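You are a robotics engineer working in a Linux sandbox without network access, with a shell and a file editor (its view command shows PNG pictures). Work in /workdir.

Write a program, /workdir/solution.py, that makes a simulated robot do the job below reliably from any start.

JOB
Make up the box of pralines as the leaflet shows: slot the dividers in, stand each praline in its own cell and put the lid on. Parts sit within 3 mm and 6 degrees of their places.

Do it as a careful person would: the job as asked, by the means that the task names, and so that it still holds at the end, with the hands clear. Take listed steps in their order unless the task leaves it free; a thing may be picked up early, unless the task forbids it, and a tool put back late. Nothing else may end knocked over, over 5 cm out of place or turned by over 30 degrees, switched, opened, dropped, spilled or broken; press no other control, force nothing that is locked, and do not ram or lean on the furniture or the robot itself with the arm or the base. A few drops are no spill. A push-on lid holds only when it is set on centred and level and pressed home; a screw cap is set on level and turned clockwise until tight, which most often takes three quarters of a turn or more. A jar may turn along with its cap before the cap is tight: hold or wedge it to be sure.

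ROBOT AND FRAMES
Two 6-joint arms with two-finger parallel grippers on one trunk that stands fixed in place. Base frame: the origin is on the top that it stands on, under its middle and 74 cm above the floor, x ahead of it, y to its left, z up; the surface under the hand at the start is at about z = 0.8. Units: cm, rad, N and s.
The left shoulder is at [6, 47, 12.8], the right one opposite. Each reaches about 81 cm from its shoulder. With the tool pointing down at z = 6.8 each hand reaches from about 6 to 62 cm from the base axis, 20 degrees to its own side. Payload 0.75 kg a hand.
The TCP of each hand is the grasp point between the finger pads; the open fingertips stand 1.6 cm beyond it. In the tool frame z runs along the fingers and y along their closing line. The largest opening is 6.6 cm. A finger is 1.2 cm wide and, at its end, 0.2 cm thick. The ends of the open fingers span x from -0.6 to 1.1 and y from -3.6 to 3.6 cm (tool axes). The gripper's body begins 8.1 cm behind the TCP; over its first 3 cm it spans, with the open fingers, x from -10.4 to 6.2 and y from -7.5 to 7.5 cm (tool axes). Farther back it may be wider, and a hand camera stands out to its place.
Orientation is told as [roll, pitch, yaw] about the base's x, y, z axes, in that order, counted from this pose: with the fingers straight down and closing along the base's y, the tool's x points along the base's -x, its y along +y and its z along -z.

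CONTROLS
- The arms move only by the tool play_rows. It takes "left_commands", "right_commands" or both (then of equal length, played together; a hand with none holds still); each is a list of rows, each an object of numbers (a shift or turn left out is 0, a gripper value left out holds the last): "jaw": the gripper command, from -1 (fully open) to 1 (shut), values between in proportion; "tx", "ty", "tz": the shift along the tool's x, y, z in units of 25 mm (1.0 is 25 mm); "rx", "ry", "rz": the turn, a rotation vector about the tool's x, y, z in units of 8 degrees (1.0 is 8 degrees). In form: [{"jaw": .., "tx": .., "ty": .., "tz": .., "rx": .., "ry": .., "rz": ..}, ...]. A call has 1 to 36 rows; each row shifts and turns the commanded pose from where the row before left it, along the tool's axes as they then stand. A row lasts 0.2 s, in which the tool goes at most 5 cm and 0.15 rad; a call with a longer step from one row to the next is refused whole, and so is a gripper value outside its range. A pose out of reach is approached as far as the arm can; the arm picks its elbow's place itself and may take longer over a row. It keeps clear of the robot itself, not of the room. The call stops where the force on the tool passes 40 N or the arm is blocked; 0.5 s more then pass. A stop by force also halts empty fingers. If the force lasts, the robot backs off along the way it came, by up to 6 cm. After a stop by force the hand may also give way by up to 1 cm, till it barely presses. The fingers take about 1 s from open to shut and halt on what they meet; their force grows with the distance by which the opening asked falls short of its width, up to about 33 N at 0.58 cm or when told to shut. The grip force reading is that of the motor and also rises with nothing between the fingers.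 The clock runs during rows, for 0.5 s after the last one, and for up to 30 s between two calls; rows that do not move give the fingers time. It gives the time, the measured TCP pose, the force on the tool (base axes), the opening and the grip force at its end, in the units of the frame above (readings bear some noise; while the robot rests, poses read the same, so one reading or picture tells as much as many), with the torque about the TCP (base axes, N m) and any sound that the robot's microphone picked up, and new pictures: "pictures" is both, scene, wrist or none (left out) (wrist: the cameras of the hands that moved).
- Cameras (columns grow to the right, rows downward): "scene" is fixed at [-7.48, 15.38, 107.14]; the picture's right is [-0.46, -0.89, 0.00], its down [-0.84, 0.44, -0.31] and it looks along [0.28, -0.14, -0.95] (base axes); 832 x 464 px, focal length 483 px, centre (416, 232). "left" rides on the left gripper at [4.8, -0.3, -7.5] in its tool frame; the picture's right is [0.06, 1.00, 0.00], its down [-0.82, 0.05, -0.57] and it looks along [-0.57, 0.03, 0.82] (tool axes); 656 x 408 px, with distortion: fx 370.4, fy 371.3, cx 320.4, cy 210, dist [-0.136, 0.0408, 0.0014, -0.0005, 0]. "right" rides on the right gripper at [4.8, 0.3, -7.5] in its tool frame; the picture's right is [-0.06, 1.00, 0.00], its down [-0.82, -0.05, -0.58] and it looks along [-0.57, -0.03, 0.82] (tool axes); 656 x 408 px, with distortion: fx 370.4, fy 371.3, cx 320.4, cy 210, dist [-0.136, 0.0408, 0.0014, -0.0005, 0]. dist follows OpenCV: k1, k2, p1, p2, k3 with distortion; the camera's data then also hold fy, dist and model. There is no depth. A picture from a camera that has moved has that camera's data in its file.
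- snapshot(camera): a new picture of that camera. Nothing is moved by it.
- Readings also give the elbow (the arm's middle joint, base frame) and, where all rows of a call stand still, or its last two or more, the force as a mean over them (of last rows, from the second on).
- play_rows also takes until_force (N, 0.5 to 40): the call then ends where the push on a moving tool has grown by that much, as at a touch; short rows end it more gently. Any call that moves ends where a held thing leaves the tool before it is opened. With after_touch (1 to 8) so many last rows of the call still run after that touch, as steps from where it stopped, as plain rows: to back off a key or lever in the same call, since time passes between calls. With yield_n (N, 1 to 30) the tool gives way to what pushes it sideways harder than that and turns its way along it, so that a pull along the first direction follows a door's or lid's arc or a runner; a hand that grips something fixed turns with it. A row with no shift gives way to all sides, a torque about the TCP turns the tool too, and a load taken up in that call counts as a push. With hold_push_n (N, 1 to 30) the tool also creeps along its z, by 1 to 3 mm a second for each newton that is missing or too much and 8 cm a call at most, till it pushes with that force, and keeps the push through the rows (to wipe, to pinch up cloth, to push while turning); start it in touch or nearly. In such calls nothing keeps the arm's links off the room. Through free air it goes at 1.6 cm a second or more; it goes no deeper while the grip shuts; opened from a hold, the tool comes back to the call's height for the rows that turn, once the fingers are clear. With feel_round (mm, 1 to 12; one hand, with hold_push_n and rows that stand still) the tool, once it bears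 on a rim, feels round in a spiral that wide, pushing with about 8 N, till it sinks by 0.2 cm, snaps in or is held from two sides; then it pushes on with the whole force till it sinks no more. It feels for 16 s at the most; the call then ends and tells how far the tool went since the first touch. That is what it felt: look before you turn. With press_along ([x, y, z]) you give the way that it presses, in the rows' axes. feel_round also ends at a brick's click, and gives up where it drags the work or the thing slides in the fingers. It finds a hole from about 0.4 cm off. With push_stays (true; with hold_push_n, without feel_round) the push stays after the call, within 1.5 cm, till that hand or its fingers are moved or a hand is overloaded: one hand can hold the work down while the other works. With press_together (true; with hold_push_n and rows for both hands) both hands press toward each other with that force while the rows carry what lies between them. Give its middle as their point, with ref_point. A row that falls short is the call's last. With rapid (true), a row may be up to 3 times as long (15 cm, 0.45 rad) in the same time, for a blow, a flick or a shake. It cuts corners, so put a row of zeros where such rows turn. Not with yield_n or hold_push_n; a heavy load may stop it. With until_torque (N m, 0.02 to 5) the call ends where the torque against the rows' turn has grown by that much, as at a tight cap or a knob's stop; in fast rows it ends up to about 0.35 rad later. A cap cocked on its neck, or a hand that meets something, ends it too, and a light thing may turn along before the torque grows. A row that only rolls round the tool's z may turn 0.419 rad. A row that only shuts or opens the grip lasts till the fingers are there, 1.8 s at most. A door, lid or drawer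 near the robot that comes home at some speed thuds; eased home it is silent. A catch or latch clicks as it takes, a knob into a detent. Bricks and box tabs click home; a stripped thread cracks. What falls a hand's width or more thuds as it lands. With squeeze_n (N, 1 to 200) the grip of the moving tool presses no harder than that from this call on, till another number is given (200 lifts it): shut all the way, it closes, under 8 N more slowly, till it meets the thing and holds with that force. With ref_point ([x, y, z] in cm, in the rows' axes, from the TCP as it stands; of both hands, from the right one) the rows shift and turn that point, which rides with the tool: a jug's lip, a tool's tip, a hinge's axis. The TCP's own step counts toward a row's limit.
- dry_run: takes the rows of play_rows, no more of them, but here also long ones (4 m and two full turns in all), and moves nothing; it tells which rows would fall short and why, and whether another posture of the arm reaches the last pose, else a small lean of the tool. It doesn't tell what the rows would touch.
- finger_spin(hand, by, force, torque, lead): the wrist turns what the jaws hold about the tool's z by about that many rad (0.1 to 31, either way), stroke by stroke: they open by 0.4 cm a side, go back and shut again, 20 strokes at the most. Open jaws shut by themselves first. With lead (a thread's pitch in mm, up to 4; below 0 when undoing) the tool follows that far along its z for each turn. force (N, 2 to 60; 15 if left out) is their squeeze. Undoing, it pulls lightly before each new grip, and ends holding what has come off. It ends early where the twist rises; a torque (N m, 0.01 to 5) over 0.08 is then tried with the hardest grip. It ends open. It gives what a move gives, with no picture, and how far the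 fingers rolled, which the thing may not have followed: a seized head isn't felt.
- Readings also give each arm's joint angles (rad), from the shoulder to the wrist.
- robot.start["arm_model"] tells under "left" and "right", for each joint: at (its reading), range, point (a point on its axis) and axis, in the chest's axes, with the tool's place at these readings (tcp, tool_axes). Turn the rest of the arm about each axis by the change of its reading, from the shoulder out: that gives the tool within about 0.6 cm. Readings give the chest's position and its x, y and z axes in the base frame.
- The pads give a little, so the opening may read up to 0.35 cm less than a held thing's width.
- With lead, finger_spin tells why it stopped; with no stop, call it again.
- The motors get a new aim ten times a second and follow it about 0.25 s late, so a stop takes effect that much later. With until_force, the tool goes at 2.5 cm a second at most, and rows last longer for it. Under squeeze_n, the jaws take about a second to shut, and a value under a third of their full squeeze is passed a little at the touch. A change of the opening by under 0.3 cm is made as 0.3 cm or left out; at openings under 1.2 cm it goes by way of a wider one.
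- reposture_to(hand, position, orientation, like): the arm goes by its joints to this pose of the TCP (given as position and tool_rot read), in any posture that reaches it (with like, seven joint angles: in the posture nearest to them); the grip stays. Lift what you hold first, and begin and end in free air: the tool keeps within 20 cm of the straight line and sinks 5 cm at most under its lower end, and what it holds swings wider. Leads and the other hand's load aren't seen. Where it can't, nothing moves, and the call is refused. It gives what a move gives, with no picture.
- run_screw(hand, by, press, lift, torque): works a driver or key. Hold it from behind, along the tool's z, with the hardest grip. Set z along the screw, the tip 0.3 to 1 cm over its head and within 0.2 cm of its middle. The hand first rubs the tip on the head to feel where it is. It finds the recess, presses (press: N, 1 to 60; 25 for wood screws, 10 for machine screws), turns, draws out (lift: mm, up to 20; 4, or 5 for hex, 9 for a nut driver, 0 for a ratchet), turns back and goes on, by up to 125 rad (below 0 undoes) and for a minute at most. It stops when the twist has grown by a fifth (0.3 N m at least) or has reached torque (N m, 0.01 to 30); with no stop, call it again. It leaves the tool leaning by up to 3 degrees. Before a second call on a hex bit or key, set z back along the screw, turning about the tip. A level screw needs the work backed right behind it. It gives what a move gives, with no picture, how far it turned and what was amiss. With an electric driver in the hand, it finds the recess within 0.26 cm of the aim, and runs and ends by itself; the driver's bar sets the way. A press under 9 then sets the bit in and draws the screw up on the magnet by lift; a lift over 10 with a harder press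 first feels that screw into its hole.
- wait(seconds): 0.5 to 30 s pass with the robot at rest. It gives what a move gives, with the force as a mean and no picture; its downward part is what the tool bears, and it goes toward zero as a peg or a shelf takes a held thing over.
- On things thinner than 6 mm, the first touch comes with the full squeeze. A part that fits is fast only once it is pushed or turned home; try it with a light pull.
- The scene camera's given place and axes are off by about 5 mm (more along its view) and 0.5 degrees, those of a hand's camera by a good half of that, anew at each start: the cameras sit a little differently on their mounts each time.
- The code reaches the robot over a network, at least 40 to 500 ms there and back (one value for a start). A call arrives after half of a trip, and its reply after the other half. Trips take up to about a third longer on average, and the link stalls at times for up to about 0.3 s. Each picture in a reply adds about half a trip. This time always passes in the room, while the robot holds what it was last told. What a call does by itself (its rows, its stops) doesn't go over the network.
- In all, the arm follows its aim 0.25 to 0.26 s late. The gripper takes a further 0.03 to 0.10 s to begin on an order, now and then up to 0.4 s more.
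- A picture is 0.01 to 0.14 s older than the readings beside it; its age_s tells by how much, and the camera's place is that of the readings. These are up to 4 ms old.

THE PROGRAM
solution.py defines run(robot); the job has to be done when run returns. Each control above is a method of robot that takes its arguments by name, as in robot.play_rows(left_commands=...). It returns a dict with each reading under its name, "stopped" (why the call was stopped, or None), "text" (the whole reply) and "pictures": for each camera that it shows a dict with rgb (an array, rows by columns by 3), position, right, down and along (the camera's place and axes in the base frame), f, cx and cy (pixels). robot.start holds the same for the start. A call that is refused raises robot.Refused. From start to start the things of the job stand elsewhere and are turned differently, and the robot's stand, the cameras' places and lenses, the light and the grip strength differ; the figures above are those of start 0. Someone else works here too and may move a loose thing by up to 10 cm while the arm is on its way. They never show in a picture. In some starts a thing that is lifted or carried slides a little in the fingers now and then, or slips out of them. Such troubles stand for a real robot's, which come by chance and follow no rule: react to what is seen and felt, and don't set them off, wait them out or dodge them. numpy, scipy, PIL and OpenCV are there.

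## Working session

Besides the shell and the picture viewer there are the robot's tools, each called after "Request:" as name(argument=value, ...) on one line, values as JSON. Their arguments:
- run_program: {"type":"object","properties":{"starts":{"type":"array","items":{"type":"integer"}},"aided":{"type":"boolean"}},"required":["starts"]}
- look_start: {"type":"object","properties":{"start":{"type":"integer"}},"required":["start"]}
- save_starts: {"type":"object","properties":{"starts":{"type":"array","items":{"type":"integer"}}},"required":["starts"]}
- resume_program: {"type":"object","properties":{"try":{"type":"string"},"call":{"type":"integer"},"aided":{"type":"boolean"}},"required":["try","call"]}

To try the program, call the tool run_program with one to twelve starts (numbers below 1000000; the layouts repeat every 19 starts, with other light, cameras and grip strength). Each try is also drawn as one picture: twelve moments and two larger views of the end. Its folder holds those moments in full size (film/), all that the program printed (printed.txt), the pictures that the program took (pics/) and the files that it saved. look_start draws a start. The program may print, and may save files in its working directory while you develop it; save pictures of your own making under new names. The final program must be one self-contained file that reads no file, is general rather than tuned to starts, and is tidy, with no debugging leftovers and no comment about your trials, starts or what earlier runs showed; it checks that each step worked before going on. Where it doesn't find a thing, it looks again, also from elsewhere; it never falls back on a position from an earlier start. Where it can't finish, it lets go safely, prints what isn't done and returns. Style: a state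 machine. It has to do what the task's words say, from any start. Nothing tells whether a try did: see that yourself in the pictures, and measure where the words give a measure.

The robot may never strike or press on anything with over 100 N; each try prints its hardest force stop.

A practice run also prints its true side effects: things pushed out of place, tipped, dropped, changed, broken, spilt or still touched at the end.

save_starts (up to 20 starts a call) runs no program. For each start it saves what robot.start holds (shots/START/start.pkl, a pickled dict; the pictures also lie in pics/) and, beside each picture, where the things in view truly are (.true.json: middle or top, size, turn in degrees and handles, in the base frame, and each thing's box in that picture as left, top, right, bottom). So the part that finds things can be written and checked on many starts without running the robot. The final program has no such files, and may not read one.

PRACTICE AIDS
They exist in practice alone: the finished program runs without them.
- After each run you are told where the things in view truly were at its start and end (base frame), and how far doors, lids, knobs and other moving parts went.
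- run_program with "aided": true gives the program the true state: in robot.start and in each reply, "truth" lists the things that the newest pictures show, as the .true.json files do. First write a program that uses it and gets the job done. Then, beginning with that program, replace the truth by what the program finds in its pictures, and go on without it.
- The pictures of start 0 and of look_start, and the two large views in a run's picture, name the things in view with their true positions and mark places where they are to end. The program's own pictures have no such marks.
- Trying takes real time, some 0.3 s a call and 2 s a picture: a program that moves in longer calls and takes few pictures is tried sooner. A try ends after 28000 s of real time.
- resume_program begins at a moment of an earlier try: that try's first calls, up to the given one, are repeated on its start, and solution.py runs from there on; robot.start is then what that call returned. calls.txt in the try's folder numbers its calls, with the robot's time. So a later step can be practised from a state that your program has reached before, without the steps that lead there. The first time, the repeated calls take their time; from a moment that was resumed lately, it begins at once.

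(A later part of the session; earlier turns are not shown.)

```bash
cd /workdir && cat src/90_job.py
```

```text
# ---------------------------------------------------------------- the job

PATIENCE = 24  # so many setbacks without progress end the job
SURE = 1000  # the merit of a thing whose place is known
SURVEY = {"left": [(14, 14, 0.3), (36, 4, 0.5), (46, 20, 0.3), (44, 38, 0), (22, 30, 0.3)],
          "right": [(14, -10, -0.3), (36, -6, -0.5), (46, -20, -0.3), (44, -42, 0), (28, -44, 0), (22, -26, -0.3)]}


class Job:
    """The state machine. Each state is a method that does one step and returns the next state, or raises Setback.

    Getting ready: set_up_cameras, find_box, calibrate, survey, find_rack.
    Each divider: post_watch, take_divider, slot_divider, leave_divider.
    Each praline and the lid: choose, inspect (look_around), decide, take, lift, put or put_lid, release.
    Checks: check_cell (centre), check_box, check_lid.
    """

    def __init__(self, robot):
        self.robot = robot
        self.left, self.right = self.arms = [Arm(robot, "left"), Arm(robot, "right")]
        self.calibration = Calibration(self.arms)
        self.slotted, self.things = [], []  # the dividers that are in, and the loose things that are known
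        self.filled, self.unchecked, self.askew = [], [], set()  # cells
        self.box_checked, self.lid_fell, self.lid_on = True, False, False
        self.surveys = self.setbacks = self.centrings = 0
        self.room = self.pictures = self.thing = self.plan = self.grip = self.lid_home = self.at_work = None

    def progress(self):
        return len(self.slotted) + len(self.filled) - len(self.unchecked)

    # ---- looking

    def park(self, arm):
        arm.travel(tool_at((33, 42 * arm.side, 26), 0, 0.1), 18)

    def employ(self, arm):
        """Have the other hand out of the way."""
        self.at_work, other = arm, self.right if arm is self.left else self.left
        if distance(other.pose[:3, 3], (33, 42 * other.side)) > 3 or other.pose[2, 3] < 20:
            self.park(other)

    def glance(self, arm, x, y, twist=0.0):
        """A picture of a place on the table and of all around it, from high up."""
        arm.travel(arm.viewpoint(np.array([x, y, 0.0]), 35, twist, -0.25), 18)
        return arm.look()

    def sight(self, arm, name, shape, view, span=1.0):
        """Look at a fixed thing from a viewpoint and, if it is there, calibrate by it."""
        arm.travel(arm.viewpoint(self.calibration.pose_of(name)[:3, 3] + 2 * UP, *view), 8)
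        picture = arm.look()
        pose = invert(picture.pose) @ self.calibration.pose_of(name)
        fit = shape.search(picture, pose, span)
        note(name, arm.name, picture.index, fit.share, fit.agreeing, mm(difference(picture.pose @ fit.pose, self.calibration.pose_of(name))))  #D
        if fit.share > max(0.62, 0.75 - 0.04 * self.setbacks) and fit.agreeing > 60:
            self.calibration.add(name, picture, fit)
            return True
        return False

    def locate(self, picture, name, shape):
        """The pose of a fixed thing as a hand sees it from where it is now."""
        expected = self.calibration.pose_of(name)
        fit = shape.fit(picture, invert(picture.pose) @ expected, (0.15, 0.006), (6, 4, 3, 2))
        note("  locate", name, picture.index, fit.share, fit.agreeing, mm(difference(picture.arm.pose, picture.pose @ fit.pose @ invert(expected) @ picture.arm.pose))[:3])  #D
        return picture.pose @ fit.pose if fit.agreeing > 25 else expected

    # ---- getting ready

    def set_up_cameras(self):
        """Find how each camera sits on its hand."""
        for arm in self.arms:
            self.park(arm)
            wide = arm.look()
            arm.open_to(1.4)
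            arm.mount = fit_mount([wide, arm.look()], arm.mount)
            arm.open_to(WIDEST)
        return self.find_box

    def find_box(self):
        """Look for the box with the scene camera and with the right hand, each time from another place."""
        scene = Picture(self.robot.snapshot(camera="scene")["pictures"]["scene"])
        record(scene)  #D
        away, angle = min(self.setbacks, 3), 2.4 * self.setbacks
        nearer = self.glance(self.right, 27 + 3 * away * np.cos(angle), 3 + 6 * away * np.sin(angle))
        for patch in sorted(blue_patches(nearer) + blue_patches(scene), key=lambda patch: -patch[3])[:4]:
            note("patch", np.array(patch))  #D
            self.calibration.places["box"] = np.array(patch[:3])
            if self.sight(self.right, "box", BoxShape(), (32, 0, -0.1), 3.5):
                return self.calibrate
        raise Setback("the box was not found")

    def calibrate(self):
        """Find the joint errors of both arms by looking at the box from several sides."""
        for arm in (self.right, self.left):
            seen = arm is self.right or self.sight(arm, "box", BoxShape(), (32, 0, -0.1), 3.5)
            for view in ((27, -0.6, 0), (25, 0.7, 0), (24, 0, 0.3)):
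                seen += self.sight(arm, "box", BoxShape(), view, (3.5, 2, 1, 1)[seen])
            if seen < 3:
                raise Setback(f"the {arm.name} hand does not see the box well")
            if arm is self.right:
                self.park(arm)
        return self.survey

    def survey(self):
        """Look over the whole table with both hands, each time from somewhat different places."""
        STATE["tag"] = "survey"  #D
        self.pictures, swing, aside = [], 0.4 * np.sin(2.2 * self.surveys), 9 * np.sin(1.3 * self.surveys) ** 3
        self.surveys += 1
        for arm in (self.left, self.right):
            self.employ(arm)
            for x, y, twist in SURVEY[arm.name]:
                self.pictures.append(self.glance(arm, x, y + aside * arm.side, twist + swing))
        self.park(self.right)
        self.room = self.left.room = self.right.room = Room(self.pictures, self.calibration.pose_of("box"))
        self.things = self.room.spot(self.pictures)
        self.room.bow = next((thing.place for thing in self.things if thing.kind is LID), None)
        note("things", [(t.kind.name[:2], round(float(t.merit)), t.place[:2].round()) for t in self.things])  #D
        return self.find_rack if len(self.slotted) < len(DIVIDERS) else self.choose

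    def find_rack(self):
        """Find the rack of dividers among the wooden things that the survey has shown."""
        box, shape = self.calibration.places["box"], RackShape(DIVIDERS)
        patches = [patch for p in self.pictures for patch in wooden_patches(p) if distance(patch, box) > 15]
        for patch in sorted(patches, key=lambda patch: distance(patch, box))[:4]:
            self.calibration.places["rack"] = np.r_[patch[:2], box[2]]
            if (self.sight(self.left, "rack", shape, (28, 0, -0.1), 3)
                    and self.sight(self.left, "rack", shape, (22, -0.9, 0))):
                return self.post_watch
        raise Setback("the rack was not found", self.survey)

    # ---- dividers

    def divider_grip(self, divider):
        """The tool's pose in the divider's frame: as upright as the arm's reach allows."""
        slot = shift(z=4) @ self.calibration.pose_of("box") @ divider.in_box
        pinch = 0, -1.0 if divider.long else 0, DIVIDER_HEIGHT - 0.95
        grips = [tool_at(pinch, -np.pi / 2, lean) @ invert(TIPS) for lean in np.radians([0, 8, 16, 24, 30])]
        return next((grip for grip in grips if self.left.chain.reaches(slot @ grip, 2.5)), grips[-1])

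    def post_watch(self):
        """Set the right hand where it sees the face of the next dividers and is out of the left one's way."""
        box, long = self.calibration.pose_of("box"), DIVIDERS[len(self.slotted)].long
        work = [shift(z=rise) @ box @ divider.in_box @ self.divider_grip(divider)
                for divider in DIVIDERS if divider.long == long for rise in (0, divider.show_height + 1)]
        twist = bearing(box[:3, 0]) + (0.7 if long else 1.5) - bearing(box[:3, 3] - self.right.chain.shoulder)
        views = [self.right.viewpoint(box[:3, 3] + 2.5 * UP, gap, twist, 0.25) for gap in range(28, 46)]
        view = next((view for view in views if min(gap_between_hands(view, pose) for pose in work) > 5), views[-1])
        note("watch gap", 28 + [v is view for v in views].index(True))  #D
        self.right.travel(view, 14)
        return self.take_divider

    def take_divider(self):
        """Draw the next divider out of the rack by its upper edge."""
        divider, arm = DIVIDERS[len(self.slotted)], self.left
        STATE["tag"] = f"div{len(self.slotted)}"  #D
        grip = self.divider_grip(divider)
        arm.open_to(1.8)
        arm.travel(shift(z=1.6) @ self.calibration.pose_of("rack") @ divider.in_rack @ grip, 8)
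        slot = self.locate(arm.look(), "rack", RackShape(DIVIDERS[len(self.slotted):])) @ divider.in_rack
        arm.approach(slot @ grip, 0.12, 3, UP)
        arm.squeeze(HARDEST)
        note("  grip", arm.opening, arm.grip_force)  #D
        self.grip = to_pose(to_vector(invert(slot) @ arm.pose @ invert(grip)) * [0, 1, 1, 1, 0, 0]) @ grip
        arm.move(shift(z=3) @ arm.pose, speed=1)
        return self.slot_divider

    def watch_divider(self, divider, box, expected, spans=()):
        """Fit the divider as the right hand sees it, near an expected pose in the box."""
        picture, tool = self.right.look(), invert(box) @ self.left.pose
        seen = invert(picture.pose) @ self.locate(picture, "box", BoxShape(self.slotted))
        fit = fit_divider(picture, seen, self.slotted, divider, expected, tool, spans)  #D
        LOG[-1]["extra"] = dict(box=seen, div=fit.pose, k=len(self.slotted), tool=tool)  #D
        note("  watch", fit.share, fit.agreeing, "slip", mm(to_vector(self.grip @ invert(tool) @ fit.pose))[1:4], "at", mm(to_vector(invert(divider.in_box) @ fit.pose)))  #D
        return fit  #D
        return fit_divider(picture, seen, self.slotted, divider, expected, tool, spans)

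    def correct_grip(self, divider, box):
        """See how the divider truly sits in the fingers."""
        expected = invert(box) @ self.left.pose @ invert(self.grip)
        held = self.watch_divider(divider, box, expected, (0.6, 1.5))
        if held.share < 0.45 or held.agreeing < 25:
            state = self.take_divider if self.left.opening < 0.04 else self.slot_divider
            raise Setback("the divider does not show in the fingers", state)
        slip = to_vector(invert(held.pose) @ expected) * [0, 1, 1, 1, 0, 0]
        self.grip = to_pose(slip * np.where(np.abs(slip) < [1, 0.15, 0.15, 0.008, 1, 1], 0.5, 1)) @ self.grip

    def slot_divider(self):
        """Lead the lower end of the tilted divider into its slot and against the wall, then level the divider down."""
        divider, arm = DIVIDERS[len(self.slotted)], self.left
        box, tilt = self.calibration.pose_of("box"), 0.5 / divider.half_length
        groping = min(0.07 + 0.01 * self.setbacks, 0.13) * np.sin(2.4 * self.setbacks)
        aside = -0.01 - groping if divider.long else 0.05 + groping

        def tool_for(along, height, pitch, slot=divider.in_box):
            return box @ slot @ shift(aside, along, height) @ turn(x=pitch) @ self.grip

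        def miss(goal):
            return difference(arm.pose, goal)[:3] @ (box @ divider.in_box)[:3, :3]

        in_view = (divider if divider.long else DIVIDERS[2]).in_box
        arm.travel(tool_for(0.3, divider.show_height, tilt, in_view), min(9, arm.pose[2, 3] + 1))
        box = self.locate(arm.look(), "box", BoxShape(self.slotted))
        self.correct_grip(divider, box)
        if not divider.long:
            arm.move(tool_for(0.3, 3.5, tilt))
            box = self.locate(arm.look(), "box", BoxShape(self.slotted))
        above, inside = tool_for(0.2, 2.75, tilt), tool_for(-0.2, 1.45, tilt)
        arm.approach(above, origin=unit(difference(above, inside)[:3]))
        arm.move(inside, speed=0.2, trust=0)
        note("  P2", 10 * miss(inside), arm.reply["left_wrist_force"])  #D
        aside -= 0.8 * miss(inside)[0]
        arm.move(tool_for(-0.22, 0.95, 0.8 * tilt), tool_for(-0.03, 0.45, 0), speed=0.2, trust=0)
        note("  P3", 10 * (miss(tool_for(-0.03, 0.45, 0)) + [aside, 0, 0]), arm.reply["left_wrist_force"])  #D
        if miss(tool_for(0, 0.45, 0))[2] < 0.35:
            arm.move(tool_for(0.03, -0.45, 0), speed=0.25, trust=0)
            arm.bear_down(14 if miss(tool_for(0, 0, 0))[2] > 0.1 else 9)
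        note("  P4", mm(to_vector(invert(box @ divider.in_box) @ arm.pose @ invert(self.grip))), arm.reply["left_wrist_force"])  #D
        if miss(tool_for(0, 0, 0))[2] < 0.5 and self.gap_under(divider, box) < 0.8:
            arm.open_to(1.3)
            if self.gap_under(divider, box) < 0.24:
                return self.leave_divider
            arm.squeeze(HARDEST)
        arm.move(tool_for(0, 3.3, 0), speed=0.6, trust=0)
        raise Setback("the divider did not go into its slots")

    def gap_under(self, divider, box):
        """How far the higher end of a divider in its slots is seen to be over the floor of the box."""
        fit = self.watch_divider(divider, box, divider.in_box)
        offset = to_vector(invert(divider.in_box) @ fit.pose)
        return offset[2] + abs(offset[3]) * divider.half_length if fit.share > 0.4 else np.inf

    def leave_divider(self):
        """Draw the open fingers off a divider that was seen to be down in its slots."""
        divider = DIVIDERS[len(self.slotted)]
        self.left.move(shift(z=4) @ self.left.pose, speed=1)
        self.slotted.append(divider)
        if len(self.slotted) == len(DIVIDERS):
            return self.choose
        return self.take_divider if DIVIDERS[len(self.slotted)].long == divider.long else self.post_watch

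    # ---- pralines and lid

    def seat(self, cell):
        """The pose of what belongs in a cell, or of the lid."""
        if cell == ON_TOP:
            return self.room.box @ shift(z=LID.seat_height) @ turn(z=np.pi / 2)
        return self.room.box @ shift(*cell, PATTERN[cell].seat_height)

    def free_seats(self, kind):
        """Where a thing of a kind is wanted, by cell. A lid that has fallen is first laid flat where it came from."""
        if kind is LID:
            return {None: self.lid_home} if self.lid_fell else {ON_TOP: self.seat(ON_TOP)}
        return {cell: self.seat(cell) for cell in PATTERN if PATTERN[cell] is kind and cell not in self.filled}

    def seated(self):
        return [Thing(PATTERN[cell], self.seat(cell)) for cell in self.filled]

    def fill(self, cell):
        self.filled.append(cell)
        self.unchecked.append(cell)
        self.box_checked &= len(self.filled) < len(PATTERN)

    def see_box(self, picture, *held):
        """The box as it shows in a picture, with all that is in it and with things held over it."""
        pralines = [apply(invert(self.room.box), thing.place) for thing in self.seated() + list(held)]
        return self.locate(picture, "box", BoxShape(self.slotted, pralines))

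    def look_at(self, arm, place):
        """A picture of a place; at the box it is anchored to the box."""
< truncated lines 269-341 >
...hing(kind, shift(*place)))
        near = self.confirm(pictures, near)
        note("  expected", place)  #D
        alike = [thing for thing in near if thing.kind is kind]
        if not alike:
            raise Setback(f"the {kind.name} is not where it was", self.look_around)
        self.thing = min(alike, key=lambda thing: distance(thing.place, place))
        for cell, seat in self.free_seats(kind).items():
            if cell in PATTERN and stands_in(self.thing, seat):
                self.fill(cell)
                return self.choose
        self.things = distinct([self.thing] + near + self.things + outside)
        return self.decide

    def look_around(self):
        """Look for things around the place where one was missed."""
        arm, place = self.at_work, self.thing.place
        arm.travel(arm.viewpoint(place, 32, 0, -0.25), 8.5)
        elsewhere = [thing for thing in self.room.spot([arm.look()]) if distance(thing.place, place) > 2]
        self.things = distinct(elsewhere + self.things)
        return self.choose

    def decide(self):
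        """Plan the thing's move, with the hand that has looked at it if that can do it."""
        plan = self.plan_move([self.at_work]) or self.plan_move(self.arms)
        if plan is None:
            self.thing.merit = 0
            raise Setback(f"no way was found to move the {self.thing.kind.name}", self.choose)
        self.plan = plan
        note("  plan", plan.arm.name, float(plan.cost), plan.cell, plan.goal[:3, 3], "open", float(plan.opening), np.degrees([tilt_of(plan.goal)]), [np.degrees(plan.arm.chain.to_polar(x @ plan.grip)[3:]) for x in (self.thing.pose, plan.goal)])  #D
        return self.take

    def holds(self):
        arm = self.plan.arm
        return arm.taken_at is not None and 1.5 < arm.opening < 2 * self.thing.kind.body.radius + 0.6

    def take(self):
        """See that the thing is still in its place, and grip it gently."""
        arm, kind = self.plan.arm, self.thing.kind
        STATE["tag"] = f"take {kind.name}"  #D
        self.employ(arm)
        arm.open_to(self.plan.opening)
        arm.travel(shift(z=3) @ self.thing.pose @ self.plan.grip, 7.5)
        picture = self.look_at(arm, self.thing.place)
        leeway = 0.3, 0.3, 0.05, 0.002, 0.002, 0.002 if kind in ROUND else 0.05
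        seen = refine_body([picture], kind, [self.thing.pose], leeway)
        note("  before", len(LOG) - 1, float(seen.merit), mm(difference(seen.pose, self.thing.pose)))  #D
        LOG[-1]["extra"] = dict(kind=kind.name, pose=seen.pose)  #D
        if seen.merit < 0.5 * kind.least_merit:
            raise Setback(f"the {kind.name} has moved", self.inspect)
        pose = invert(picture.correction) @ seen.pose
        if kind is LID and self.lid_home is None:
            self.lid_home = stood_up(pose)
        arm.approach(pose @ self.plan.grip, *((0.1, 3) if picture.box is None else (0.05, 5)))
        arm.squeeze(kind.squeeze)
        note("  grip", arm.opening, arm.grip_force, "tips", (picture.correction @ arm.pose @ TIPS)[2, 3])  #D
        hard_squeeze(self, arm)  #D
        self.grip = invert(pose) @ arm.pose
        self.grip = self.grip @ shift(y=invert(self.grip)[1, 3])
        self.grip[:3, :3] = self.plan.grip[:3, :3]
        return self.lift

    def lift(self):
        """Raise the thing a little, and see that it stays in the fingers."""
        arm, kind = self.plan.arm, self.thing.kind
        if self.holds():
            arm.move(shift(z=3) @ arm.taken_at, speed=1)
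        if not self.holds():
            arm.open_to(self.plan.opening)
            arm.lift_off()
            raise Setback(f"the fingers do not hold the {kind.name}", self.inspect)
        self.things = [thing for thing in self.things if thing is not self.thing]
        self.box_checked &= kind is LID or not self.room.at_box(self.thing.place)
        return self.put_lid if kind is LID else self.put

    def hover(self, rise, height, load=()):
        """Carry the thing to some way over its goal; give a picture of it, and its pose if it has not slid."""
        arm, kind = self.plan.arm, self.thing.kind
        test_drop(self, arm, rise, height, load)  #D
        if self.holds():
            arm.travel(shift(z=rise) @ self.plan.goal @ self.grip, height, 2.2, load)
        if not self.holds():
            arm.open_to(WIDEST)
            self.box_checked, self.lid_fell = False, kind is LID
            raise Setback(f"the {kind.name} slipped out of the fingers", self.survey)
        return arm.look(), arm.pose @ invert(self.grip)

    def turn_back(self):
        """Change the plan so that the thing is set down where it came from."""
        self.plan.goal, self.plan.cell = shift(z=0.25) @ self.thing.pose, None
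        raise Setback(f"the {self.thing.kind.name} has turned in the fingers")

    def put(self):
        """Lower the praline to the table, or as deep into its cell as the fingers fit between the dividers."""
        arm, kind, cell, goal = self.plan.arm, self.thing.kind, self.plan.cell, self.plan.goal
        STATE["tag"] = f"put {kind.name}"  #D
        picture, expected = self.hover(3, 8)
        held = refine_body([picture], kind, [expected], (0.06, 0.06, 0.3, 0.002, 0.002, 0.002))
        note("  held", picture.index, float(held.merit), arm.opening, mm(difference(held.pose, expected)))  #D
        LOG[-1]["extra"] = dict(kind=kind.name, pose=held.pose)  #D
        if cell and kind is not CHERRY and tilt_of(search_body([picture], kind, [held.place]).pose) > 0.25:
            self.turn_back()
        if held.merit > 0.35 * kind.least_merit:
            self.grip = invert(held.pose) @ arm.pose
        rise = max(0.1, self.room.least_rise(goal @ self.grip, arm.opening + 0.1))
        if cell:
            goal = self.see_box(picture, held) @ invert(self.room.box) @ goal
        arm.approach(shift(z=rise + 0.45) @ goal @ self.grip, 0.06 if cell else 0.15)
        arm.move(shift(z=rise) @ goal @ self.grip, speed=0.25, trust=0)
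        note("  down", float(rise), mm(difference(arm.pose, shift(z=rise) @ goal @ self.grip))[:3], arm.reply[f"{arm.name}_wrist_force"])  #D
        peek(arm, "low")  #D
        return self.release

    def put_lid(self):
        """Lower the lid straight onto the box, or onto the table, and press it lightly."""
        arm, goal = self.plan.arm, self.plan.goal
        STATE["tag"] = "put lid"  #D
        picture, expected = self.hover(4.5, 11, apply(invert(self.grip), LID_OUTLINE))
        turned = [expected @ turn(z=yaw) for yaw, in lattice((0.3, 0.05))]
        held = refine_body([picture], LID, turned, (0.15, 0.15, 0.15, 0.03, 0.03, 0.06), 0)
        note("  held", picture.index, float(held.merit), arm.opening, mm(difference(held.pose, expected)))  #D
        LOG[-1]["extra"] = dict(kind=LID.name, pose=held.pose)  #D
        slid = difference(held.pose, expected)
        if self.plan.cell and (held.merit < LID.least_merit or np.hypot(*slid[3:5]) > 0.09):
            self.turn_back()
        if held.merit > LID.least_merit:
            self.grip = invert(nudge(expected, slid * [1, 1, 1, 0, 0, 1])) @ arm.pose
        if self.plan.cell:
            goal = self.see_box(picture) @ invert(self.room.box) @ goal
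        arm.approach(shift(z=2.5) @ goal @ self.grip, origin=1.4 * UP)
        arm.move(shift(z=-0.25) @ goal @ self.grip, speed=0.3, trust=0)
        note("  lid", mm(difference(arm.pose, goal @ self.grip)), arm.reply[f"{arm.name}_wrist_force"])  #D
        return self.release

    def release(self):
        """Let go of the thing, and note where it now is."""
        arm, kind, cell = self.plan.arm, self.thing.kind, self.plan.cell
        arm.open_to(arm.opening + (0.34 if cell in PATTERN else 1.2))
        peek(arm, "open")  #D
        arm.lift_off()
        if cell == ON_TOP:
            return self.check_lid
        if cell:
            self.fill(cell)
        else:
            self.things.append(Thing(kind, stood_up(self.plan.goal), SURE))
            self.lid_fell = False
            self.setbacks += 1
        return self.choose

    # ---- checks

    def check_cell(self):
        """See that a praline stands upright in the middle of its cell."""
        cell = self.unchecked[-1]
        kind, seat = PATTERN[cell], self.seat(cell)
        STATE["tag"] = f"check {kind.name}"  #D
        self.thing = search_body(self.study(seat[:3, 3]), kind, [seat[:3, 3]])
        LOG[-1]["extra"] = dict(kind=kind.name, pose=self.thing.pose, cell=cell)  #D
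        note("  CELL", kind.name, cell, len(LOG) - 1, float(self.thing.merit), mm(offset_from(seat, self.thing)), np.array(STATE["rival"]))  #D
        centred = is_centred(self.thing, seat, 0.18 + 0.01 * self.centrings)
        if stands_in(self.thing, seat) and not centred and self.centrings < 6:
            return self.centre
        self.unchecked.pop()
        self.centrings = 0
        if not stands_in(self.thing, seat):
            self.filled.remove(cell)
            self.box_checked = False
            raise Setback(f"a {kind.name} does not stand in its cell", self.choose)
        self.askew.discard(cell)
        if not is_centred(self.thing, seat, 0.29):
            self.askew.add(cell)
        return self.choose

    def centre(self):
        """Push a praline into the middle of its cell by closing the fingers on its top."""
        kind, seat = self.thing.kind, self.seat(self.unchecked[-1])
        STATE["tag"] = f"centre {kind.name}"  #D
        self.centrings += 1
        offset = offset_from(seat, self.thing)
        across = bearing(seat[:3, 0]) + bearing(offset) - (0 if kind in ROUND else wrap(bearing(offset), np.pi / 2))
        opening = kind.body.width(self.thing.pose, turn(z=across)[:3, 0]) + 2 * np.hypot(*offset[:2]) + 0.4
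        planner = Planner(self.room, self.arms, Thing(kind, seat), [])
        plan = best_plan(plan for arm in self.arms for plan in planner.pinches(arm, across, opening))
        if plan is None:
            return self.check_cell
        self.plan, arm = plan, plan.arm
        rise = self.room.least_rise(seat @ plan.grip, opening)
        self.employ(arm)
        arm.open_to(opening)
        arm.travel(shift(z=3) @ seat @ plan.grip, 8)
        arm.approach(invert(self.look_at(arm, seat[:3, 3]).correction) @ shift(z=rise) @ seat @ plan.grip, 0.06)
        peek(arm, "around")  #D
        arm.squeeze(kind.squeeze)
        note("  centre", arm.name, float(rise), arm.opening, arm.grip_force)  #D
        peek(arm, "pinched")  #D
        arm.open_to(arm.opening + 0.5)
        arm.lift_off()
        return self.check_cell

    def check_box(self):
        """See that all that was put into the box is still in its place, and that nothing else has got into it."""
        STATE["tag"] = "check box"  #D
        pictures = self.study(self.room.box[:3, 3] + RIM * UP, 12)
        spotted = [thing for thing in self.room.spot(pictures, self.seated())
                   if thing.kind is not LID and self.room.at_box(thing.place)]
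        strays = [Thing(stray.kind, stray.pose, SURE) for stray in self.confirm(pictures, spotted)]
        strays += [Thing(self.thing.kind, self.seat(cell), SURE) for cell in PATTERN
                   if cell not in self.filled and not self.room.is_empty(cell, pictures)]
        self.things = distinct(strays + self.things)
        for cell in self.filled:
            seen = search_body(pictures, PATTERN[cell], [self.seat(cell)[:3, 3]])
            note("  AUDIT", PATTERN[cell].name, cell, pictures[0].index, float(seen.merit), mm(offset_from(self.seat(cell), seen)), np.array(STATE["rival"]))  #D
            if not (stands_in(seen, self.seat(cell)) and is_centred(seen, self.seat(cell), 0.2)):
                self.unchecked.append(cell)
        self.box_checked = True
        return self.choose

    def check_lid(self):
        """See that the lid is down on the box, square and in the middle."""
        STATE["tag"] = "check lid"  #D
        seat = self.seat(ON_TOP)
        lid = search_body(self.study(seat[:3, 3], 12), LID, [seat[:3, 3]])
        note("  LID", len(LOG) - 3, float(lid.merit), mm(offset_from(seat, lid)), np.array(STATE["rival"]))  #D
        if stands_in(lid, seat) and is_centred(lid, seat, 0.24) and offset_from(seat, lid)[2] < 0.3:
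            self.lid_on = True
            return None
        self.lid_fell = lid.merit < LID.least_merit or distance(lid.place, seat[:3, 3]) > 1
        self.box_checked = not self.lid_fell
        self.things = [lid]
        raise Setback("the lid does not sit on the box", self.choose)

    def finish(self):
        """Set down what is still held, clear the hands and tell what is not done."""
        for arm in self.arms:
            try:
                if arm.taken_at is not None:
                    arm.travel(shift(z=0.3) @ arm.taken_at, 11, 2.2)
                    arm.open_to(arm.opening + 0.6)
                    arm.lift_off()
                self.park(arm)
            except Setback as setback:
                print(setback)
        counts = {"dividers not slotted in": len(DIVIDERS) - len(self.slotted),
                  "pralines not in their cells": len(PATTERN) - len(self.filled),
                  "pralines not seen to be in the middle of their cells": len(self.askew.union(self.unchecked)),
                  "lid not on": int(not self.lid_on)}
        missing = [f"{what}: {count}" for what, count in counts.items() if count]
        print("Not done: " + "; ".join(missing) if missing else "The box is made up.")


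def offset_from(seat, thing):
    """How a thing is shifted and turned from a seat, leaving out turns that make no difference to it."""
    offset = to_vector(invert(seat) @ stood_up(thing.pose))
    offset[5] = 0 if thing.kind in ROUND else wrap(offset[5], np.pi if thing.kind is LID else np.pi / 2)
    return offset


def stands_in(thing, seat):
    return (thing.merit > 0.7 * thing.kind.least_merit and tilt_of(thing.pose) < UPRIGHT
            and np.linalg.norm(thing.place - seat[:3, 3]) < 1.1)


def is_centred(thing, seat, tolerance):
    offset = offset_from(seat, thing)
    return np.hypot(*offset[:2]) < tolerance and abs(offset[5]) < 0.3 * tolerance


def run(robot):
    robot = Spy(robot)  #D
    job = Job(robot)
    state, progress = job.set_up_cameras, 0
    while state and job.setbacks < PATIENCE:
        try:
            note("STATE", state.__name__, robot.calls, robot.clock)  #D
            if job.progress() >= STOP_AT or robot.calls > MAX_CALLS: break  #D
            state = state()
        except (Setback, ValueError) as setback:  # a fit that has nothing to go by raises ValueError
            print("Setback:", setback)
            if not isinstance(setback, Setback): import traceback; note("VALUE ERROR", traceback.format_exc())  #D
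            state = getattr(setback, "state", None) or state
            job.setbacks += 1
        if job.progress() > progress:
            progress, job.setbacks = job.progress(), 0
    job.finish()
run = saving(run)  #D
```

```bash
cd /workdir && sed -n 265,345p src/90_job.py
```

```text
        return self.locate(picture, "box", BoxShape(self.slotted, pralines))

    def look_at(self, arm, place):
        """A picture of a place; at the box it is anchored to the box."""
        picture = arm.look()
        if self.room.at_box(place):
            picture.anchor(self.see_box(picture), self.room.box)
            LOG[-1]["anchor"] = picture.box, picture.correction  #D
        return picture

    def close_views(self, arm, place, back):
        """Three poses from which a hand sees a place, from as different sides as are handy."""
        outward, drawn_back = bearing(place - arm.chain.shoulder), shift(back - 5.5, 0, -back)
        views = [(tool_at(place, outward + twist, lean) @ drawn_back, 0.04 * twist ** 2 + 0.5 * lean ** 2)
                 for twist, lean in product(np.linspace(-1.6, 1.6, 9), (-0.2, 0, 0.2, 0.4, 0.55))]
        views = [(pose, cost) for pose, cost in views if arm.chain.reaches(pose) and self.room.is_clear(pose)]
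        if not views:
            return [arm.viewpoint(place, 2 * back + 12, twist, 0.1) for twist in (0, -0.7, 0.7)]
        rays = unit(np.array([place - (pose @ arm.mount)[:3, 3] for pose, _ in views]))
        costs = np.array([cost for _, cost in views])
        chosen = [costs.argmin()]
        while len(chosen) < 3:
            chosen.append((np.linalg.norm(rays[:, None] - rays[chosen], axis=2).min(1).clip(0, 0.45) - costs).argmax())
        return [views[k][0] for k in chosen]

    def study(self, place, back=7, arm=None):
        """Three pictures of a place from close by, with the hand last used unless the other is much nearer."""
        arm = arm or min(self.arms, key=lambda arm: distance(arm.chain.shoulder, place) - 20 * (arm is self.at_work))
        self.employ(arm)
        arm.open_to(WIDEST)
        pictures = []
        for view in self.close_views(arm, place, back):
            arm.travel(view, 8.5 + 3 * self.lid_fell)
            pictures.append(self.look_at(arm, place))
        return pictures

    def confirm(self, pictures, spotted):
        """The loose things that are truly where some were spotted."""
        found = [search_body(pictures, thing.kind, self.room.guesses(thing)) for thing in spotted]
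        note("  confirm", pictures[0].index, [(t.kind.name[:2], round(float(t.merit), 1), t.place, round(np.degrees(tilt_of(t.pose)))) for t in found])  #D
        return surest([thing for thing in found if thing.place[2] > 0.6
                       and thing.merit * thing.colour_share(pictures) > 0.7 * thing.kind.least_merit
                       and all(np.linalg.norm(thing.place - other.place) > 1.5 for other in self.seated())])

    def plan_move(self, arms):
        others = [other for other in self.things if distance(other.place, self.thing.place) > 2.2]
        planner = Planner(self.room, self.arms, self.thing, others)
        return best_plan(plan for arm in arms for plan in planner.plans(arm, self.free_seats(self.thing.kind)))

    def choose(self):
        """Check the box wherever there is doubt; else pick what to fetch next, in the leaflet's order."""
        if not self.lid_fell and (self.unchecked or not self.box_checked):
            return self.check_cell if self.unchecked else self.check_box
        kind = LID if self.lid_fell else next(kind for kind in PRALINES + [LID] if self.free_seats(kind))
        alike = [thing for thing in self.things if thing.kind is kind]
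        self.thing = max(alike, key=lambda thing: thing.merit, default=Thing(kind, np.eye(4)))
        if not alike:
            self.box_checked = kind is LID
            raise Setback(f"no {kind.name} is in sight", self.survey)
        return self.inspect

    def inspect(self):
        """Look at the chosen thing from close by, with the hand that is likely to move it."""
        kind, place = self.thing.kind, self.thing.place
        STATE["tag"] = f"inspect {kind.name}"  #D
        self.things = [thing for thing in self.things if thing is not self.thing]
        rough = self.plan_move(self.arms)
        if rough is None:
            note("  unreachable", place, float(self.thing.merit))  #D
            raise Setback(f"a {kind.name} is out of reach", self.choose)
        pictures = self.study(place, 12 if kind is LID else 7, rough.arm)
        spotted = self.room.spot(pictures, self.seated())
        outside = [thing for thing in spotted if not self.room.at_box(thing.place)]
        near = [thing for thing in spotted
                if distance(thing.place, place) < 6 and (thing.kind is kind or thing in outside)]
        if not any(thing.kind is kind and distance(thing.place, place) < 0.8 for thing in near):
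            near.append(Thing(kind, shift(*place)))
        near = self.confirm(pictures, near)
        note("  expected", place)  #D
        alike = [thing for thing in near if thing.kind is kind]
        if not alike:
```

```bash
cd /workdir && cat src/40_arm.py src/70_planning.py
```

```text
# ---------------------------------------------------------------- arms

MOVING_JOINTS = [0, 1, 3, 4, 5, 6]
FRICTION = np.array([2.7, 11, 5, 3, 3, 2.5]) / 1000  # how far each joint trails its command
SAG = np.array([0, 15, 5, 0, 0, 0]) / 1000  # how far its load draws it off
WIDEST, HARDEST = 6.6, 200  # the largest opening and squeeze
ROW_UNITS = np.repeat([2.5, np.radians(8)], 3)
# About where each camera sits in the frame of its tool, as a shift and a rotation vector.
MOUNTS = {"left": np.array([4.625, -0.19, -7.629, -0.49, -0.462, 1.46]),
          "right": np.array([4.688, 0.236, -7.522, -0.469, -0.499, 1.574])}


class Chain:
    """The kinematics of one arm."""

    def __init__(self, model, chest):
        self.home = np.array(model["at"])[MOVING_JOINTS]
        self.points = np.array(model["point"])[MOVING_JOINTS] + chest
        self.axes = unit(np.array(model["axis"])[MOVING_JOINTS])
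        self.tool = shift(*(chest + model["tcp"]))
        self.tool[:3, :3] = Rotation.from_matrix(np.array(model["tool_axes"]).T).as_matrix()
        self.shoulder = self.points[1]
        self.wrist = apply(invert(self.tool), self.points[4])
        self.upper_arm, self.forearm = np.linalg.norm(np.diff(self.points[[1, 2, 4]], axis=0), axis=1)

    def links(self, joints):
        """How each link has moved from where it was at the start."""
        links = [np.eye(4)]
        for point, axis, angle in zip(self.points, self.axes, joints - self.home):
            link = turn(*(axis * angle))
            link[:3, 3] = point - link[:3, :3] @ point
            links.append(links[-1] @ link)
        return np.array(links[1:])

    def pose(self, joints):
        return self.links(joints)[-1] @ self.tool

    def jacobian(self, joints):
        links = self.links(joints)
        axes = np.einsum("nij,nj->ni", links[:, :3, :3], self.axes)
        points = np.einsum("nij,nj->ni", links[:, :3, :3], self.points) + links[:, :3, 3]
        return np.r_[np.cross(axes, (links[-1] @ self.tool)[:3, 3] - points).T, axes.T]

    def solve(self, pose, joints):
        """The joint angles next to the given ones that put the tool at pose."""
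        for _ in range(25):
            jacobian, error = self.jacobian(joints), difference(pose, self.pose(joints))
            step = np.linalg.solve(jacobian.T @ jacobian + 1e-5 * np.eye(6), jacobian.T @ error)
            joints = joints + step * 0.4 / max(0.4, np.abs(step).max())
            if np.abs(step).max() < 1e-4:
                break
        return joints

    def slack(self, pose):
        """How far the arm is from being stretched out with the tool at pose."""
        return self.upper_arm + self.forearm - np.linalg.norm(apply(pose, self.wrist) - self.shoulder)

    def reaches(self, pose, spare=0.8):
        """Whether a pose is well within the joints' ranges and away from a straight wrist."""
        wrist = apply(pose, self.wrist) - self.shoulder
        length, outward = np.linalg.norm(wrist), unit(wrist * [1, 1, 0])
        if length > self.upper_arm + self.forearm - spare or wrist @ outward < 10:
            return False
        pitch = np.arcsin(wrist[2] / length) - np.arccos(
            (length ** 2 + self.forearm ** 2 - self.upper_arm ** 2) / (2 * length * self.forearm))
        forearm = np.cos(pitch) * outward + np.sin(pitch) * UP
        bend_axis = np.cross(forearm, pose[:3, 2])
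        return (0.3 < np.arccos(forearm @ pose[:3, 2]) < 2.08 and bend_axis @ np.cross(UP, outward) > 0.15
                and unit(bend_axis) @ pose[:3, 1] > -0.9)

    def to_polar(self, pose):
        """A pose as radius, bearing and height about the shoulder, with the tool's lean and twist."""
        place = pose[:3, 3] - self.shoulder * [1, 1, 0]
        facing = turn(z=-bearing(place)) @ pose
        axis = np.cross(-UP, facing[:3, 2])
        lean = unit(axis) * np.arccos(np.clip(-facing[2, 2], -1, 1))
        twist = bearing(-(turn(*-lean) @ facing)[:3, 0])
        return np.array([np.hypot(*place[:2]), bearing(place), place[2], lean[0], lean[1], twist])

    def from_polar(self, polar):
        radius, angle, height, lean_x, lean_y, twist = polar
        return (on_table(*self.shoulder[:2], angle) @ shift(radius, 0, height) @ turn(lean_x, lean_y)
                @ turn(z=twist) @ POINTING_DOWN)


class Arm:
    """One arm, moved by true poses: its joint errors and the lag from friction are made up for."""

    def __init__(self, robot, name):
        self.robot, self.name = robot, name
        self.side = 1 if name == "left" else -1
        self.chain = Chain(robot.start["arm_model"][name], np.array(robot.start["chest position"]))
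        self.joint_errors = np.zeros(6)
        self.read(robot.start)
        self.command = self.joints
        self.ways = np.zeros(6)
        self.mount = to_pose(MOUNTS[name])
        self.room = None
        self.taken_at = None  # where the fingers shut on what they hold

    def read(self, reply):
        self.reading = shift(*reply[f"{self.name}_position"])
        self.reading[:3, :3] = Rotation.from_euler("xyz", reply[f"{self.name}_tool_rot"]).as_matrix()
        self.reading = self.reading @ POINTING_DOWN
        self.joints = self.chain.solve(self.reading, np.array(reply[f"{self.name}_joint angles"])[MOVING_JOINTS])
        self.opening = reply[f"{self.name}_opening"]
        self.push = reply[f"{self.name}_wrist_force"][2]
        self.grip_force = reply[f"{self.name}_grip_force"]  #D
        self.reply = reply  #D

    @property
    def pose(self):
        return self.chain.pose(self.joints + self.joint_errors)

    def play(self, rows, **options):
        for first in range(0, len(rows), 36):
            try:
                reply = self.robot.play_rows(**{f"{self.name}_commands": rows[first:first + 36]}, **options)
            except self.robot.Refused as refusal:
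                self.command = self.joints
                raise Setback(f"a move of the {self.name} arm was refused: {refusal}")
            self.read(reply)
            if reply["stopped"]:
                self.command = self.joints
                if "left the tool" in reply["stopped"]:
                    self.taken_at = None
                raise Setback(f"the {self.name} arm was stopped: {reply['stopped']}")

    def joints_for(self, pose):
        """The readings at which the tool is truly at a pose."""
        return self.chain.solve(pose, self.joints + self.joint_errors) - self.joint_errors

    def command_for(self, joints, ways):
        """The command under which the joints, moving in the given ways, come to these angles."""
        load = np.hypot(*(apply(self.chain.pose(joints), self.chain.wrist) - self.chain.shoulder)[:2]) / 42
        return joints - SAG * [0, load, 1, 1, 1, 1] + ways * FRICTION * [1, load, 1, 1, 1, 1]

    def rows_to(self, command):
        """Take up a new command, and give the rows that lead to it from the last one."""
        step = to_vector(invert(self.chain.pose(self.command)) @ self.chain.pose(command)) / ROW_UNITS
        pieces = int(max(np.linalg.norm(step[:3]) / 1.9, np.linalg.norm(step[3:]))) + 1
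        self.command = command
        return [dict(zip(("tx", "ty", "tz", "rx", "ry", "rz"), (step / pieces).tolist()))] * pieces

    def follow(self, path, trust=0.7):
        """Go through joint angles, and put a share of what is missed at the end down to drift of the command."""
        rows, last, ways = [], self.joints, np.zeros(6)
        for joints in path:
            change = joints - last
            moving = np.abs(change) > np.where(change * self.ways < 0, 0.001 + 0.35 * FRICTION, 0.0015)
            self.ways = np.where(moving, np.sign(change), self.ways)
            ways, last = np.where(moving, self.ways, ways), np.where(moving, joints, last)
            rows += self.rows_to(np.where(ways != 0, self.command_for(joints, ways), self.command))
        self.play(rows + [{}])
        if trust:
            LAGS.append((self.name, self.joints.copy(), ways, self.joints - path[-1], len(rows), STATE["tag"]))  #D
            self.command = np.clip(self.command + trust * np.abs(ways) * (self.joints - path[-1]),
                                   self.command_for(self.joints, -1.5), self.command_for(self.joints, 1.5))

    def move(self, *goals, speed=2.5, **options):
        """Go along straight lines through poses, at speed cm a row, easing into the last."""
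        path, pose, joints = [], self.pose, self.joints + self.joint_errors
        for goal in goals:
            change = difference(goal, pose)
            count = int(np.ceil(max(np.linalg.norm(change[:3]) / speed, np.linalg.norm(change[3:]) / 0.1, 1)))
            shares = np.arange(1, count + 1) / count
            if goal is goals[-1]:
                shares = np.r_[shares[:-1], 1 - 0.4 / count, 1 - 0.12 / count, 1]
            for share in shares:
                joints = self.chain.solve(self.within_reach(nudge(pose, share * change)), joints)
                path.append(joints - self.joint_errors)
            pose = goal
        self.follow(path, **options)

    def travel(self, goal, height, speed=3.5, load=()):
        """Swing round the shoulder to a pose, no lower on the way than height.

        load are points of a wide thing in the tool's frame, which is kept level and clear.
        """
        start, end = (self.chain.to_polar(pose) for pose in (self.pose, goal))
        corners = [start.copy(), end.copy()]
        for corner in corners:
            corner[2] = max(corner[2], height)
        count = int(np.ceil(np.abs((corners[1] - corners[0]) / [3, 0.06, 3, 0.08, 0.08, 0.1]).max() * 3.5 / speed))
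        poses = [self.chain.from_polar(polar) for polar in np.linspace(*corners, count + 1)]
        for pose in poses if len(load) else ():
            pose[:3, :3] = (turn(z=bearing(pose[:3, 1]) - bearing(goal[:3, 1])) @ goal)[:3, :3]
        if self.room:
            poses = [self.room.make_way(pose, load) for pose in poses]
        self.move(*poses[int(start[2] >= height):len(poses) - int(end[2] >= height)], goal, speed=speed * 1.3)

    def approach(self, goal, tolerance=0.07, tries=5, origin=2.3 * UP):
        """Come to a pose from a little way off, again and again, until the tool is close enough to it.

        Every joint runs in over some way, so that it is known on which side its friction leaves it.
        """
        target = self.joints_for(goal)
        straight = self.joints_for(self.within_reach(shift(*origin) @ goal)) - target
        run_up = np.where(straight < 0, -1, 1) * np.maximum(np.abs(straight), 0.008)
        shares = (1, 1, 1, 0.7, 0.45, 0.2, 0) if np.linalg.norm(origin) < 1.5 else (1, 1, 0.7, 0.45, 0.25, 0.1, 0)
        for count in range(tries):
            way_back = [target + share * straight for share in (0.3, 0.6, 1)] if count else []
            self.follow(way_back + [target + share * run_up for share in shares], 1.4 / (2 + count))
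            error = difference(goal, self.pose)
            if np.abs(error * [1, 1, 0.4, 4, 4, 8]).max() < tolerance * (1 + 0.15 * count):
                break
        note("  approach", count + 1, error * np.repeat([10, 57.3], 3))  #D
        self.check_arrival(goal, 0.8)

    def bear_down(self, force):
        """Lower the command bit by bit until the tool pushes down with a force."""
        for _ in range(4):
            if self.push < force:
                lower = self.chain.solve(shift(z=-0.25) @ self.chain.pose(self.command), self.command)
                self.play(self.rows_to(lower) + [{}])

    def check_arrival(self, goal, tolerance):
        if np.linalg.norm(difference(goal, self.pose)[:3]) > tolerance:
            self.command = self.joints
            raise Setback(f"the {self.name} hand did not get to its place")

    def viewpoint(self, target, gap, twist=0.0, lean=0.0):
        """A pose from which the camera looks at a place, twisted and leant from looking outward."""
        pose = tool_at((0, 0, 0), bearing(target - self.chain.shoulder) + twist, lean)
        camera = pose @ self.mount
        return self.within_reach(shift(*(target - camera[:3, 3] - gap * camera[:3, 2])) @ pose, 1.5)

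    def within_reach(self, pose, spare=0.4):
        """The pose, drawn level towards the shoulder as far as needed."""
        inward = unit((self.chain.shoulder - apply(pose, self.chain.wrist)) * [1, 1, 0])
        for _ in range(5):
            pose = shift(*(inward * max(0.0, spare - self.chain.slack(pose)))) @ pose
        return pose

    def open_to(self, width):
        self.taken_at = None
        self.play([{"jaw": float(np.clip(1 - 2 * width / WIDEST, -1, 1))}])

    def squeeze(self, force):
        self.play([{"jaw": 1.0}], squeeze_n=force)
        self.taken_at = self.pose

    def lift_off(self):
        """Draw the open fingers straight up and out."""
        self.move(shift(z=0.8) @ self.pose, shift(z=3.5) @ self.pose, speed=0.6, trust=0)

    def look(self):
        picture = Picture(self.robot.snapshot(camera=self.name)["pictures"][self.name], self)  #D
        record(picture)  #D
        return picture  #D
        return Picture(self.robot.snapshot(camera=self.name)["pictures"][self.name], self)
# ---------------------------------------------------------------- planning

LEANS = np.radians(np.arange(-18, 28, 9))
TIPPING_LEANS = np.radians(np.arange(-36, 43, 6))
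GOOD_TURN = np.radians(65)  # a lying praline that is turned by less and not stood up may roll back
GRIP_PLAYS = (2.0, 1.2, 0.6)  # how much wider than a thing the fingers may come down on it


@dataclass(eq=False)
class Plan:
    """An arm's way to move a thing: the tool's pose in the thing's frame, and the pose in which the thing is to end."""
    cost: float
    arm: Arm
    grip: np.ndarray
    opening: float
    goal: np.ndarray
    cell: tuple = None


def cheapest(options):
    return min(options, key=lambda option: option[0], default=(np.inf, None, None))


class Planner:
    """Plans the next move of a thing: to a seat if it can, else upright or nearer by way of the table."""

    def __init__(self, room, arms, thing, others):
        self.room, self.arms, self.thing, self.others = room, arms, thing, others
        self.standing = thing.kind is LID or tilt_of(thing.pose) < UPRIGHT
        self.astray = thing.kind is not LID and room.at_box(thing.place)

    def strain(self, arm, tool):
        """How awkward a pose is for an arm; infinite where it cannot work."""
        if not (arm.chain.reaches(shift(z=3) @ tool) and arm.chain.reaches(tool) and self.room.is_clear(tool)):
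            return np.inf
        return np.sum((arm.chain.to_polar(tool)[3:] / [0.3, 0.3, 1.6]) ** 2) + 0.7 * max(0, 3.5 - arm.chain.slack(tool))

    def crowding(self, tool, opening):
        return 30 * max(0, 0.7 - self.room.finger_room(tool, opening, self.others)) ** 2

    def tool_on(self, place, yaw, lean):
        """The tool with its fingertips on the thing if its middle is at a place."""
        kind = self.thing.kind
        if self.standing:
            return tool_at(place + (kind.grip_height - kind.body.height / 2) * UP, yaw, lean) @ invert(TIPS)
        return tool_at(place, yaw, lean) @ shift(z=0.4) @ invert(TIPS)

    def fitted(self, tool):
        """How the fingers best fit round the thing, as cost, tool pose and opening; in the box they may stay high."""
        width, options = self.thing.kind.body.width(self.thing.pose, tool[:3, 1]), []
        for play in GRIP_PLAYS:
            rise = self.room.least_rise(shift(z=-0.1) @ tool, width + play) if self.astray else 0
            raised = shift(z=rise) @ tool
            cost = self.crowding(raised, width + play) + 1.2 * (2 - play) ** 2 + 150 * rise ** 2
            options.append((cost, raised, width + play))
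        return cheapest(options)

    def grips(self, arm, lean):
        """The best grip at a lean for each way in which the thing then tilts: cost, tool pose, opening and tilt."""
        pose, found = self.thing.pose, {}
        step = np.pi / 12 if self.thing.kind in ROUND else np.pi / 2
        for yaw in bearing(pose[:3, 0] if self.standing else pose[:3, 2]) + np.arange(0, 2 * np.pi, step):
            tool = self.tool_on(self.thing.place, yaw, lean)
            strain = self.strain(arm, tool)
            if np.isfinite(strain):
                ahead, aside, upward = pose[:3, 2] @ turn(z=yaw)[:3, :3]
                tilt = 0 if self.standing else np.arctan2(ahead, upward) if abs(aside) < 0.3 else np.nan
                cost, tool, opening = self.fitted(tool)
                cost += strain + (0 if self.standing else 150 if self.astray else 3) * abs(aside)
                found.setdefault(str(np.sign(tilt)), []).append((cost, tool, opening, tilt))
        return [cheapest(options) for options in found.values()]

    def onto_seat(self, arm, tool, seats):
        """The best way to take the thing from a grip to one of some seats, as cost, its pose there and the cell."""
        kind, grip, options = self.thing.kind, invert(self.thing.pose) @ tool, []
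        facing = turn(z=np.pi / 2 - bearing(tool[:3, 1])) @ self.thing.pose if kind in ROUND else np.eye(4)
        facing[:3, 3] = 0
        eighths = range(0, 8, 4 if kind is LID else 1 if kind in ROUND else 2)
        for (cell, seat), eighth in product(seats.items(), eighths):
            goal = seat @ turn(z=eighth * np.pi / 4) @ facing
            far_side = 6 - arm.side * np.clip(seat[1, 3] - self.room.box[1, 3], -6, 6)
            cost = self.strain(arm, shift(z=0.5) @ goal @ grip) + 0.3 * (eighth % 2 == 0) + 0.08 * far_side
            options.append((cost, goal, cell))
        return cheapest(options)

    def resting_places(self, arm, seats):
        """The few free places on the table from which the thing is best taken on, each with a cost."""
        def stretch(other, places):
            return np.maximum(np.linalg.norm((places - other.chain.shoulder)[..., :2], axis=-1) - 52, 0) ** 2 / 25

        places, room = self.room.free_places(self.others)
        costs = 0.03 * np.linalg.norm(places - self.thing.place, axis=1)
        if self.standing:
            ends = np.array([seat[:3, 3] for seat in seats.values()])
            costs += 1.5 * np.maximum(4.5 - room, 0) + stretch(arm, places)
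            costs += np.min([stretch(other, places) + stretch(other, ends).min() for other in self.arms], 0)
        else:
            radii = np.linalg.norm((places - arm.chain.shoulder)[:, :2], axis=1)
            costs += 0.7 * np.maximum(11 - room, 0) + (radii - 37) ** 2 / 30
        chosen = []
        for _ in range(10):
            chosen.append((costs.min(), places[costs.argmin()]))
            costs = np.where(np.linalg.norm(places - chosen[-1][1], axis=1) < 3.5, np.inf, costs)
        return chosen

    def onto_table(self, arm, lean, places):
        """The best way to end with a lean at one of some places, with room for a further turn: cost, place, yaw."""
        options = []
        for (cost, place), yaw in product(places, np.arange(0, 2 * np.pi, np.pi / 6)):
            if cost < cheapest(options)[0]:
                tool = self.tool_on(place + 1.3 * UP, yaw, lean)
                cost += self.strain(arm, tool)
                for roll in (-1.5, 1.5) if tilt_of(self.thing.pose) > 1.4 and np.isfinite(cost) else ():
                    rolled = place + 1.3 * UP + roll * turn(z=yaw)[:3, 0]
                    again = self.tool_on(rolled, yaw, lean - np.copysign(GOOD_TURN, lean))
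                    cost += min(15, self.strain(arm, again)) / 2
                options.append((cost + self.crowding(tool, 3.9) if np.isfinite(cost) else cost, place, yaw))
        return cheapest(options)

    def work_left(self, goal):
        """The cost of the tilt that the thing still has at a goal."""
        tilt = 0 if self.standing else tilt_of(goal)
        return 30 * tilt + 20 * (tilt > 0.45 and tilt_of(self.thing.pose) - tilt < GOOD_TURN - 0.02)

    def plans(self, arm, seats):
        thing, places, ends = self.thing, None, {}
        for lean in LEANS if self.standing else TIPPING_LEANS:
            for cost, tool, opening, tilt in self.grips(arm, lean):
                grip = invert(thing.pose) @ tool
                if self.standing and not self.astray:
                    more, goal, cell = self.onto_seat(arm, tool, seats)
                    yield Plan(cost + more, arm, grip, opening, goal, cell)
                    if more < 3 or thing.kind is LID:
                        continue
                places = places or self.resting_places(arm, seats)
                for end in [lean] if self.standing or np.isnan(tilt) else TIPPING_LEANS:
                    if end not in ends:
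                        ends[end] = self.onto_table(arm, end, places)
                    more, place, yaw = ends[end]
                    if np.isfinite(more):
                        goal = tool_at((0, 0, 0), yaw, end) @ invert(grip)
                        goal[:3, 3] = place + thing.kind.body.rest_height(goal) * UP
                        yield Plan(cost + more + 4 + self.work_left(goal), arm, grip, opening, goal)

    def pinches(self, arm, across, opening):
        """Grips on the thing where it stands that close along a bearing."""
        for side, lean in product((-1, 1), LEANS):
            tool = self.tool_on(self.thing.place, across + side * np.pi / 2, lean)
            yield Plan(self.strain(arm, tool), arm, invert(self.thing.pose) @ tool, opening, self.thing.pose)


def best_plan(plans):
    return min((plan for plan in plans if np.isfinite(plan.cost)), key=lambda plan: plan.cost, default=None)
```

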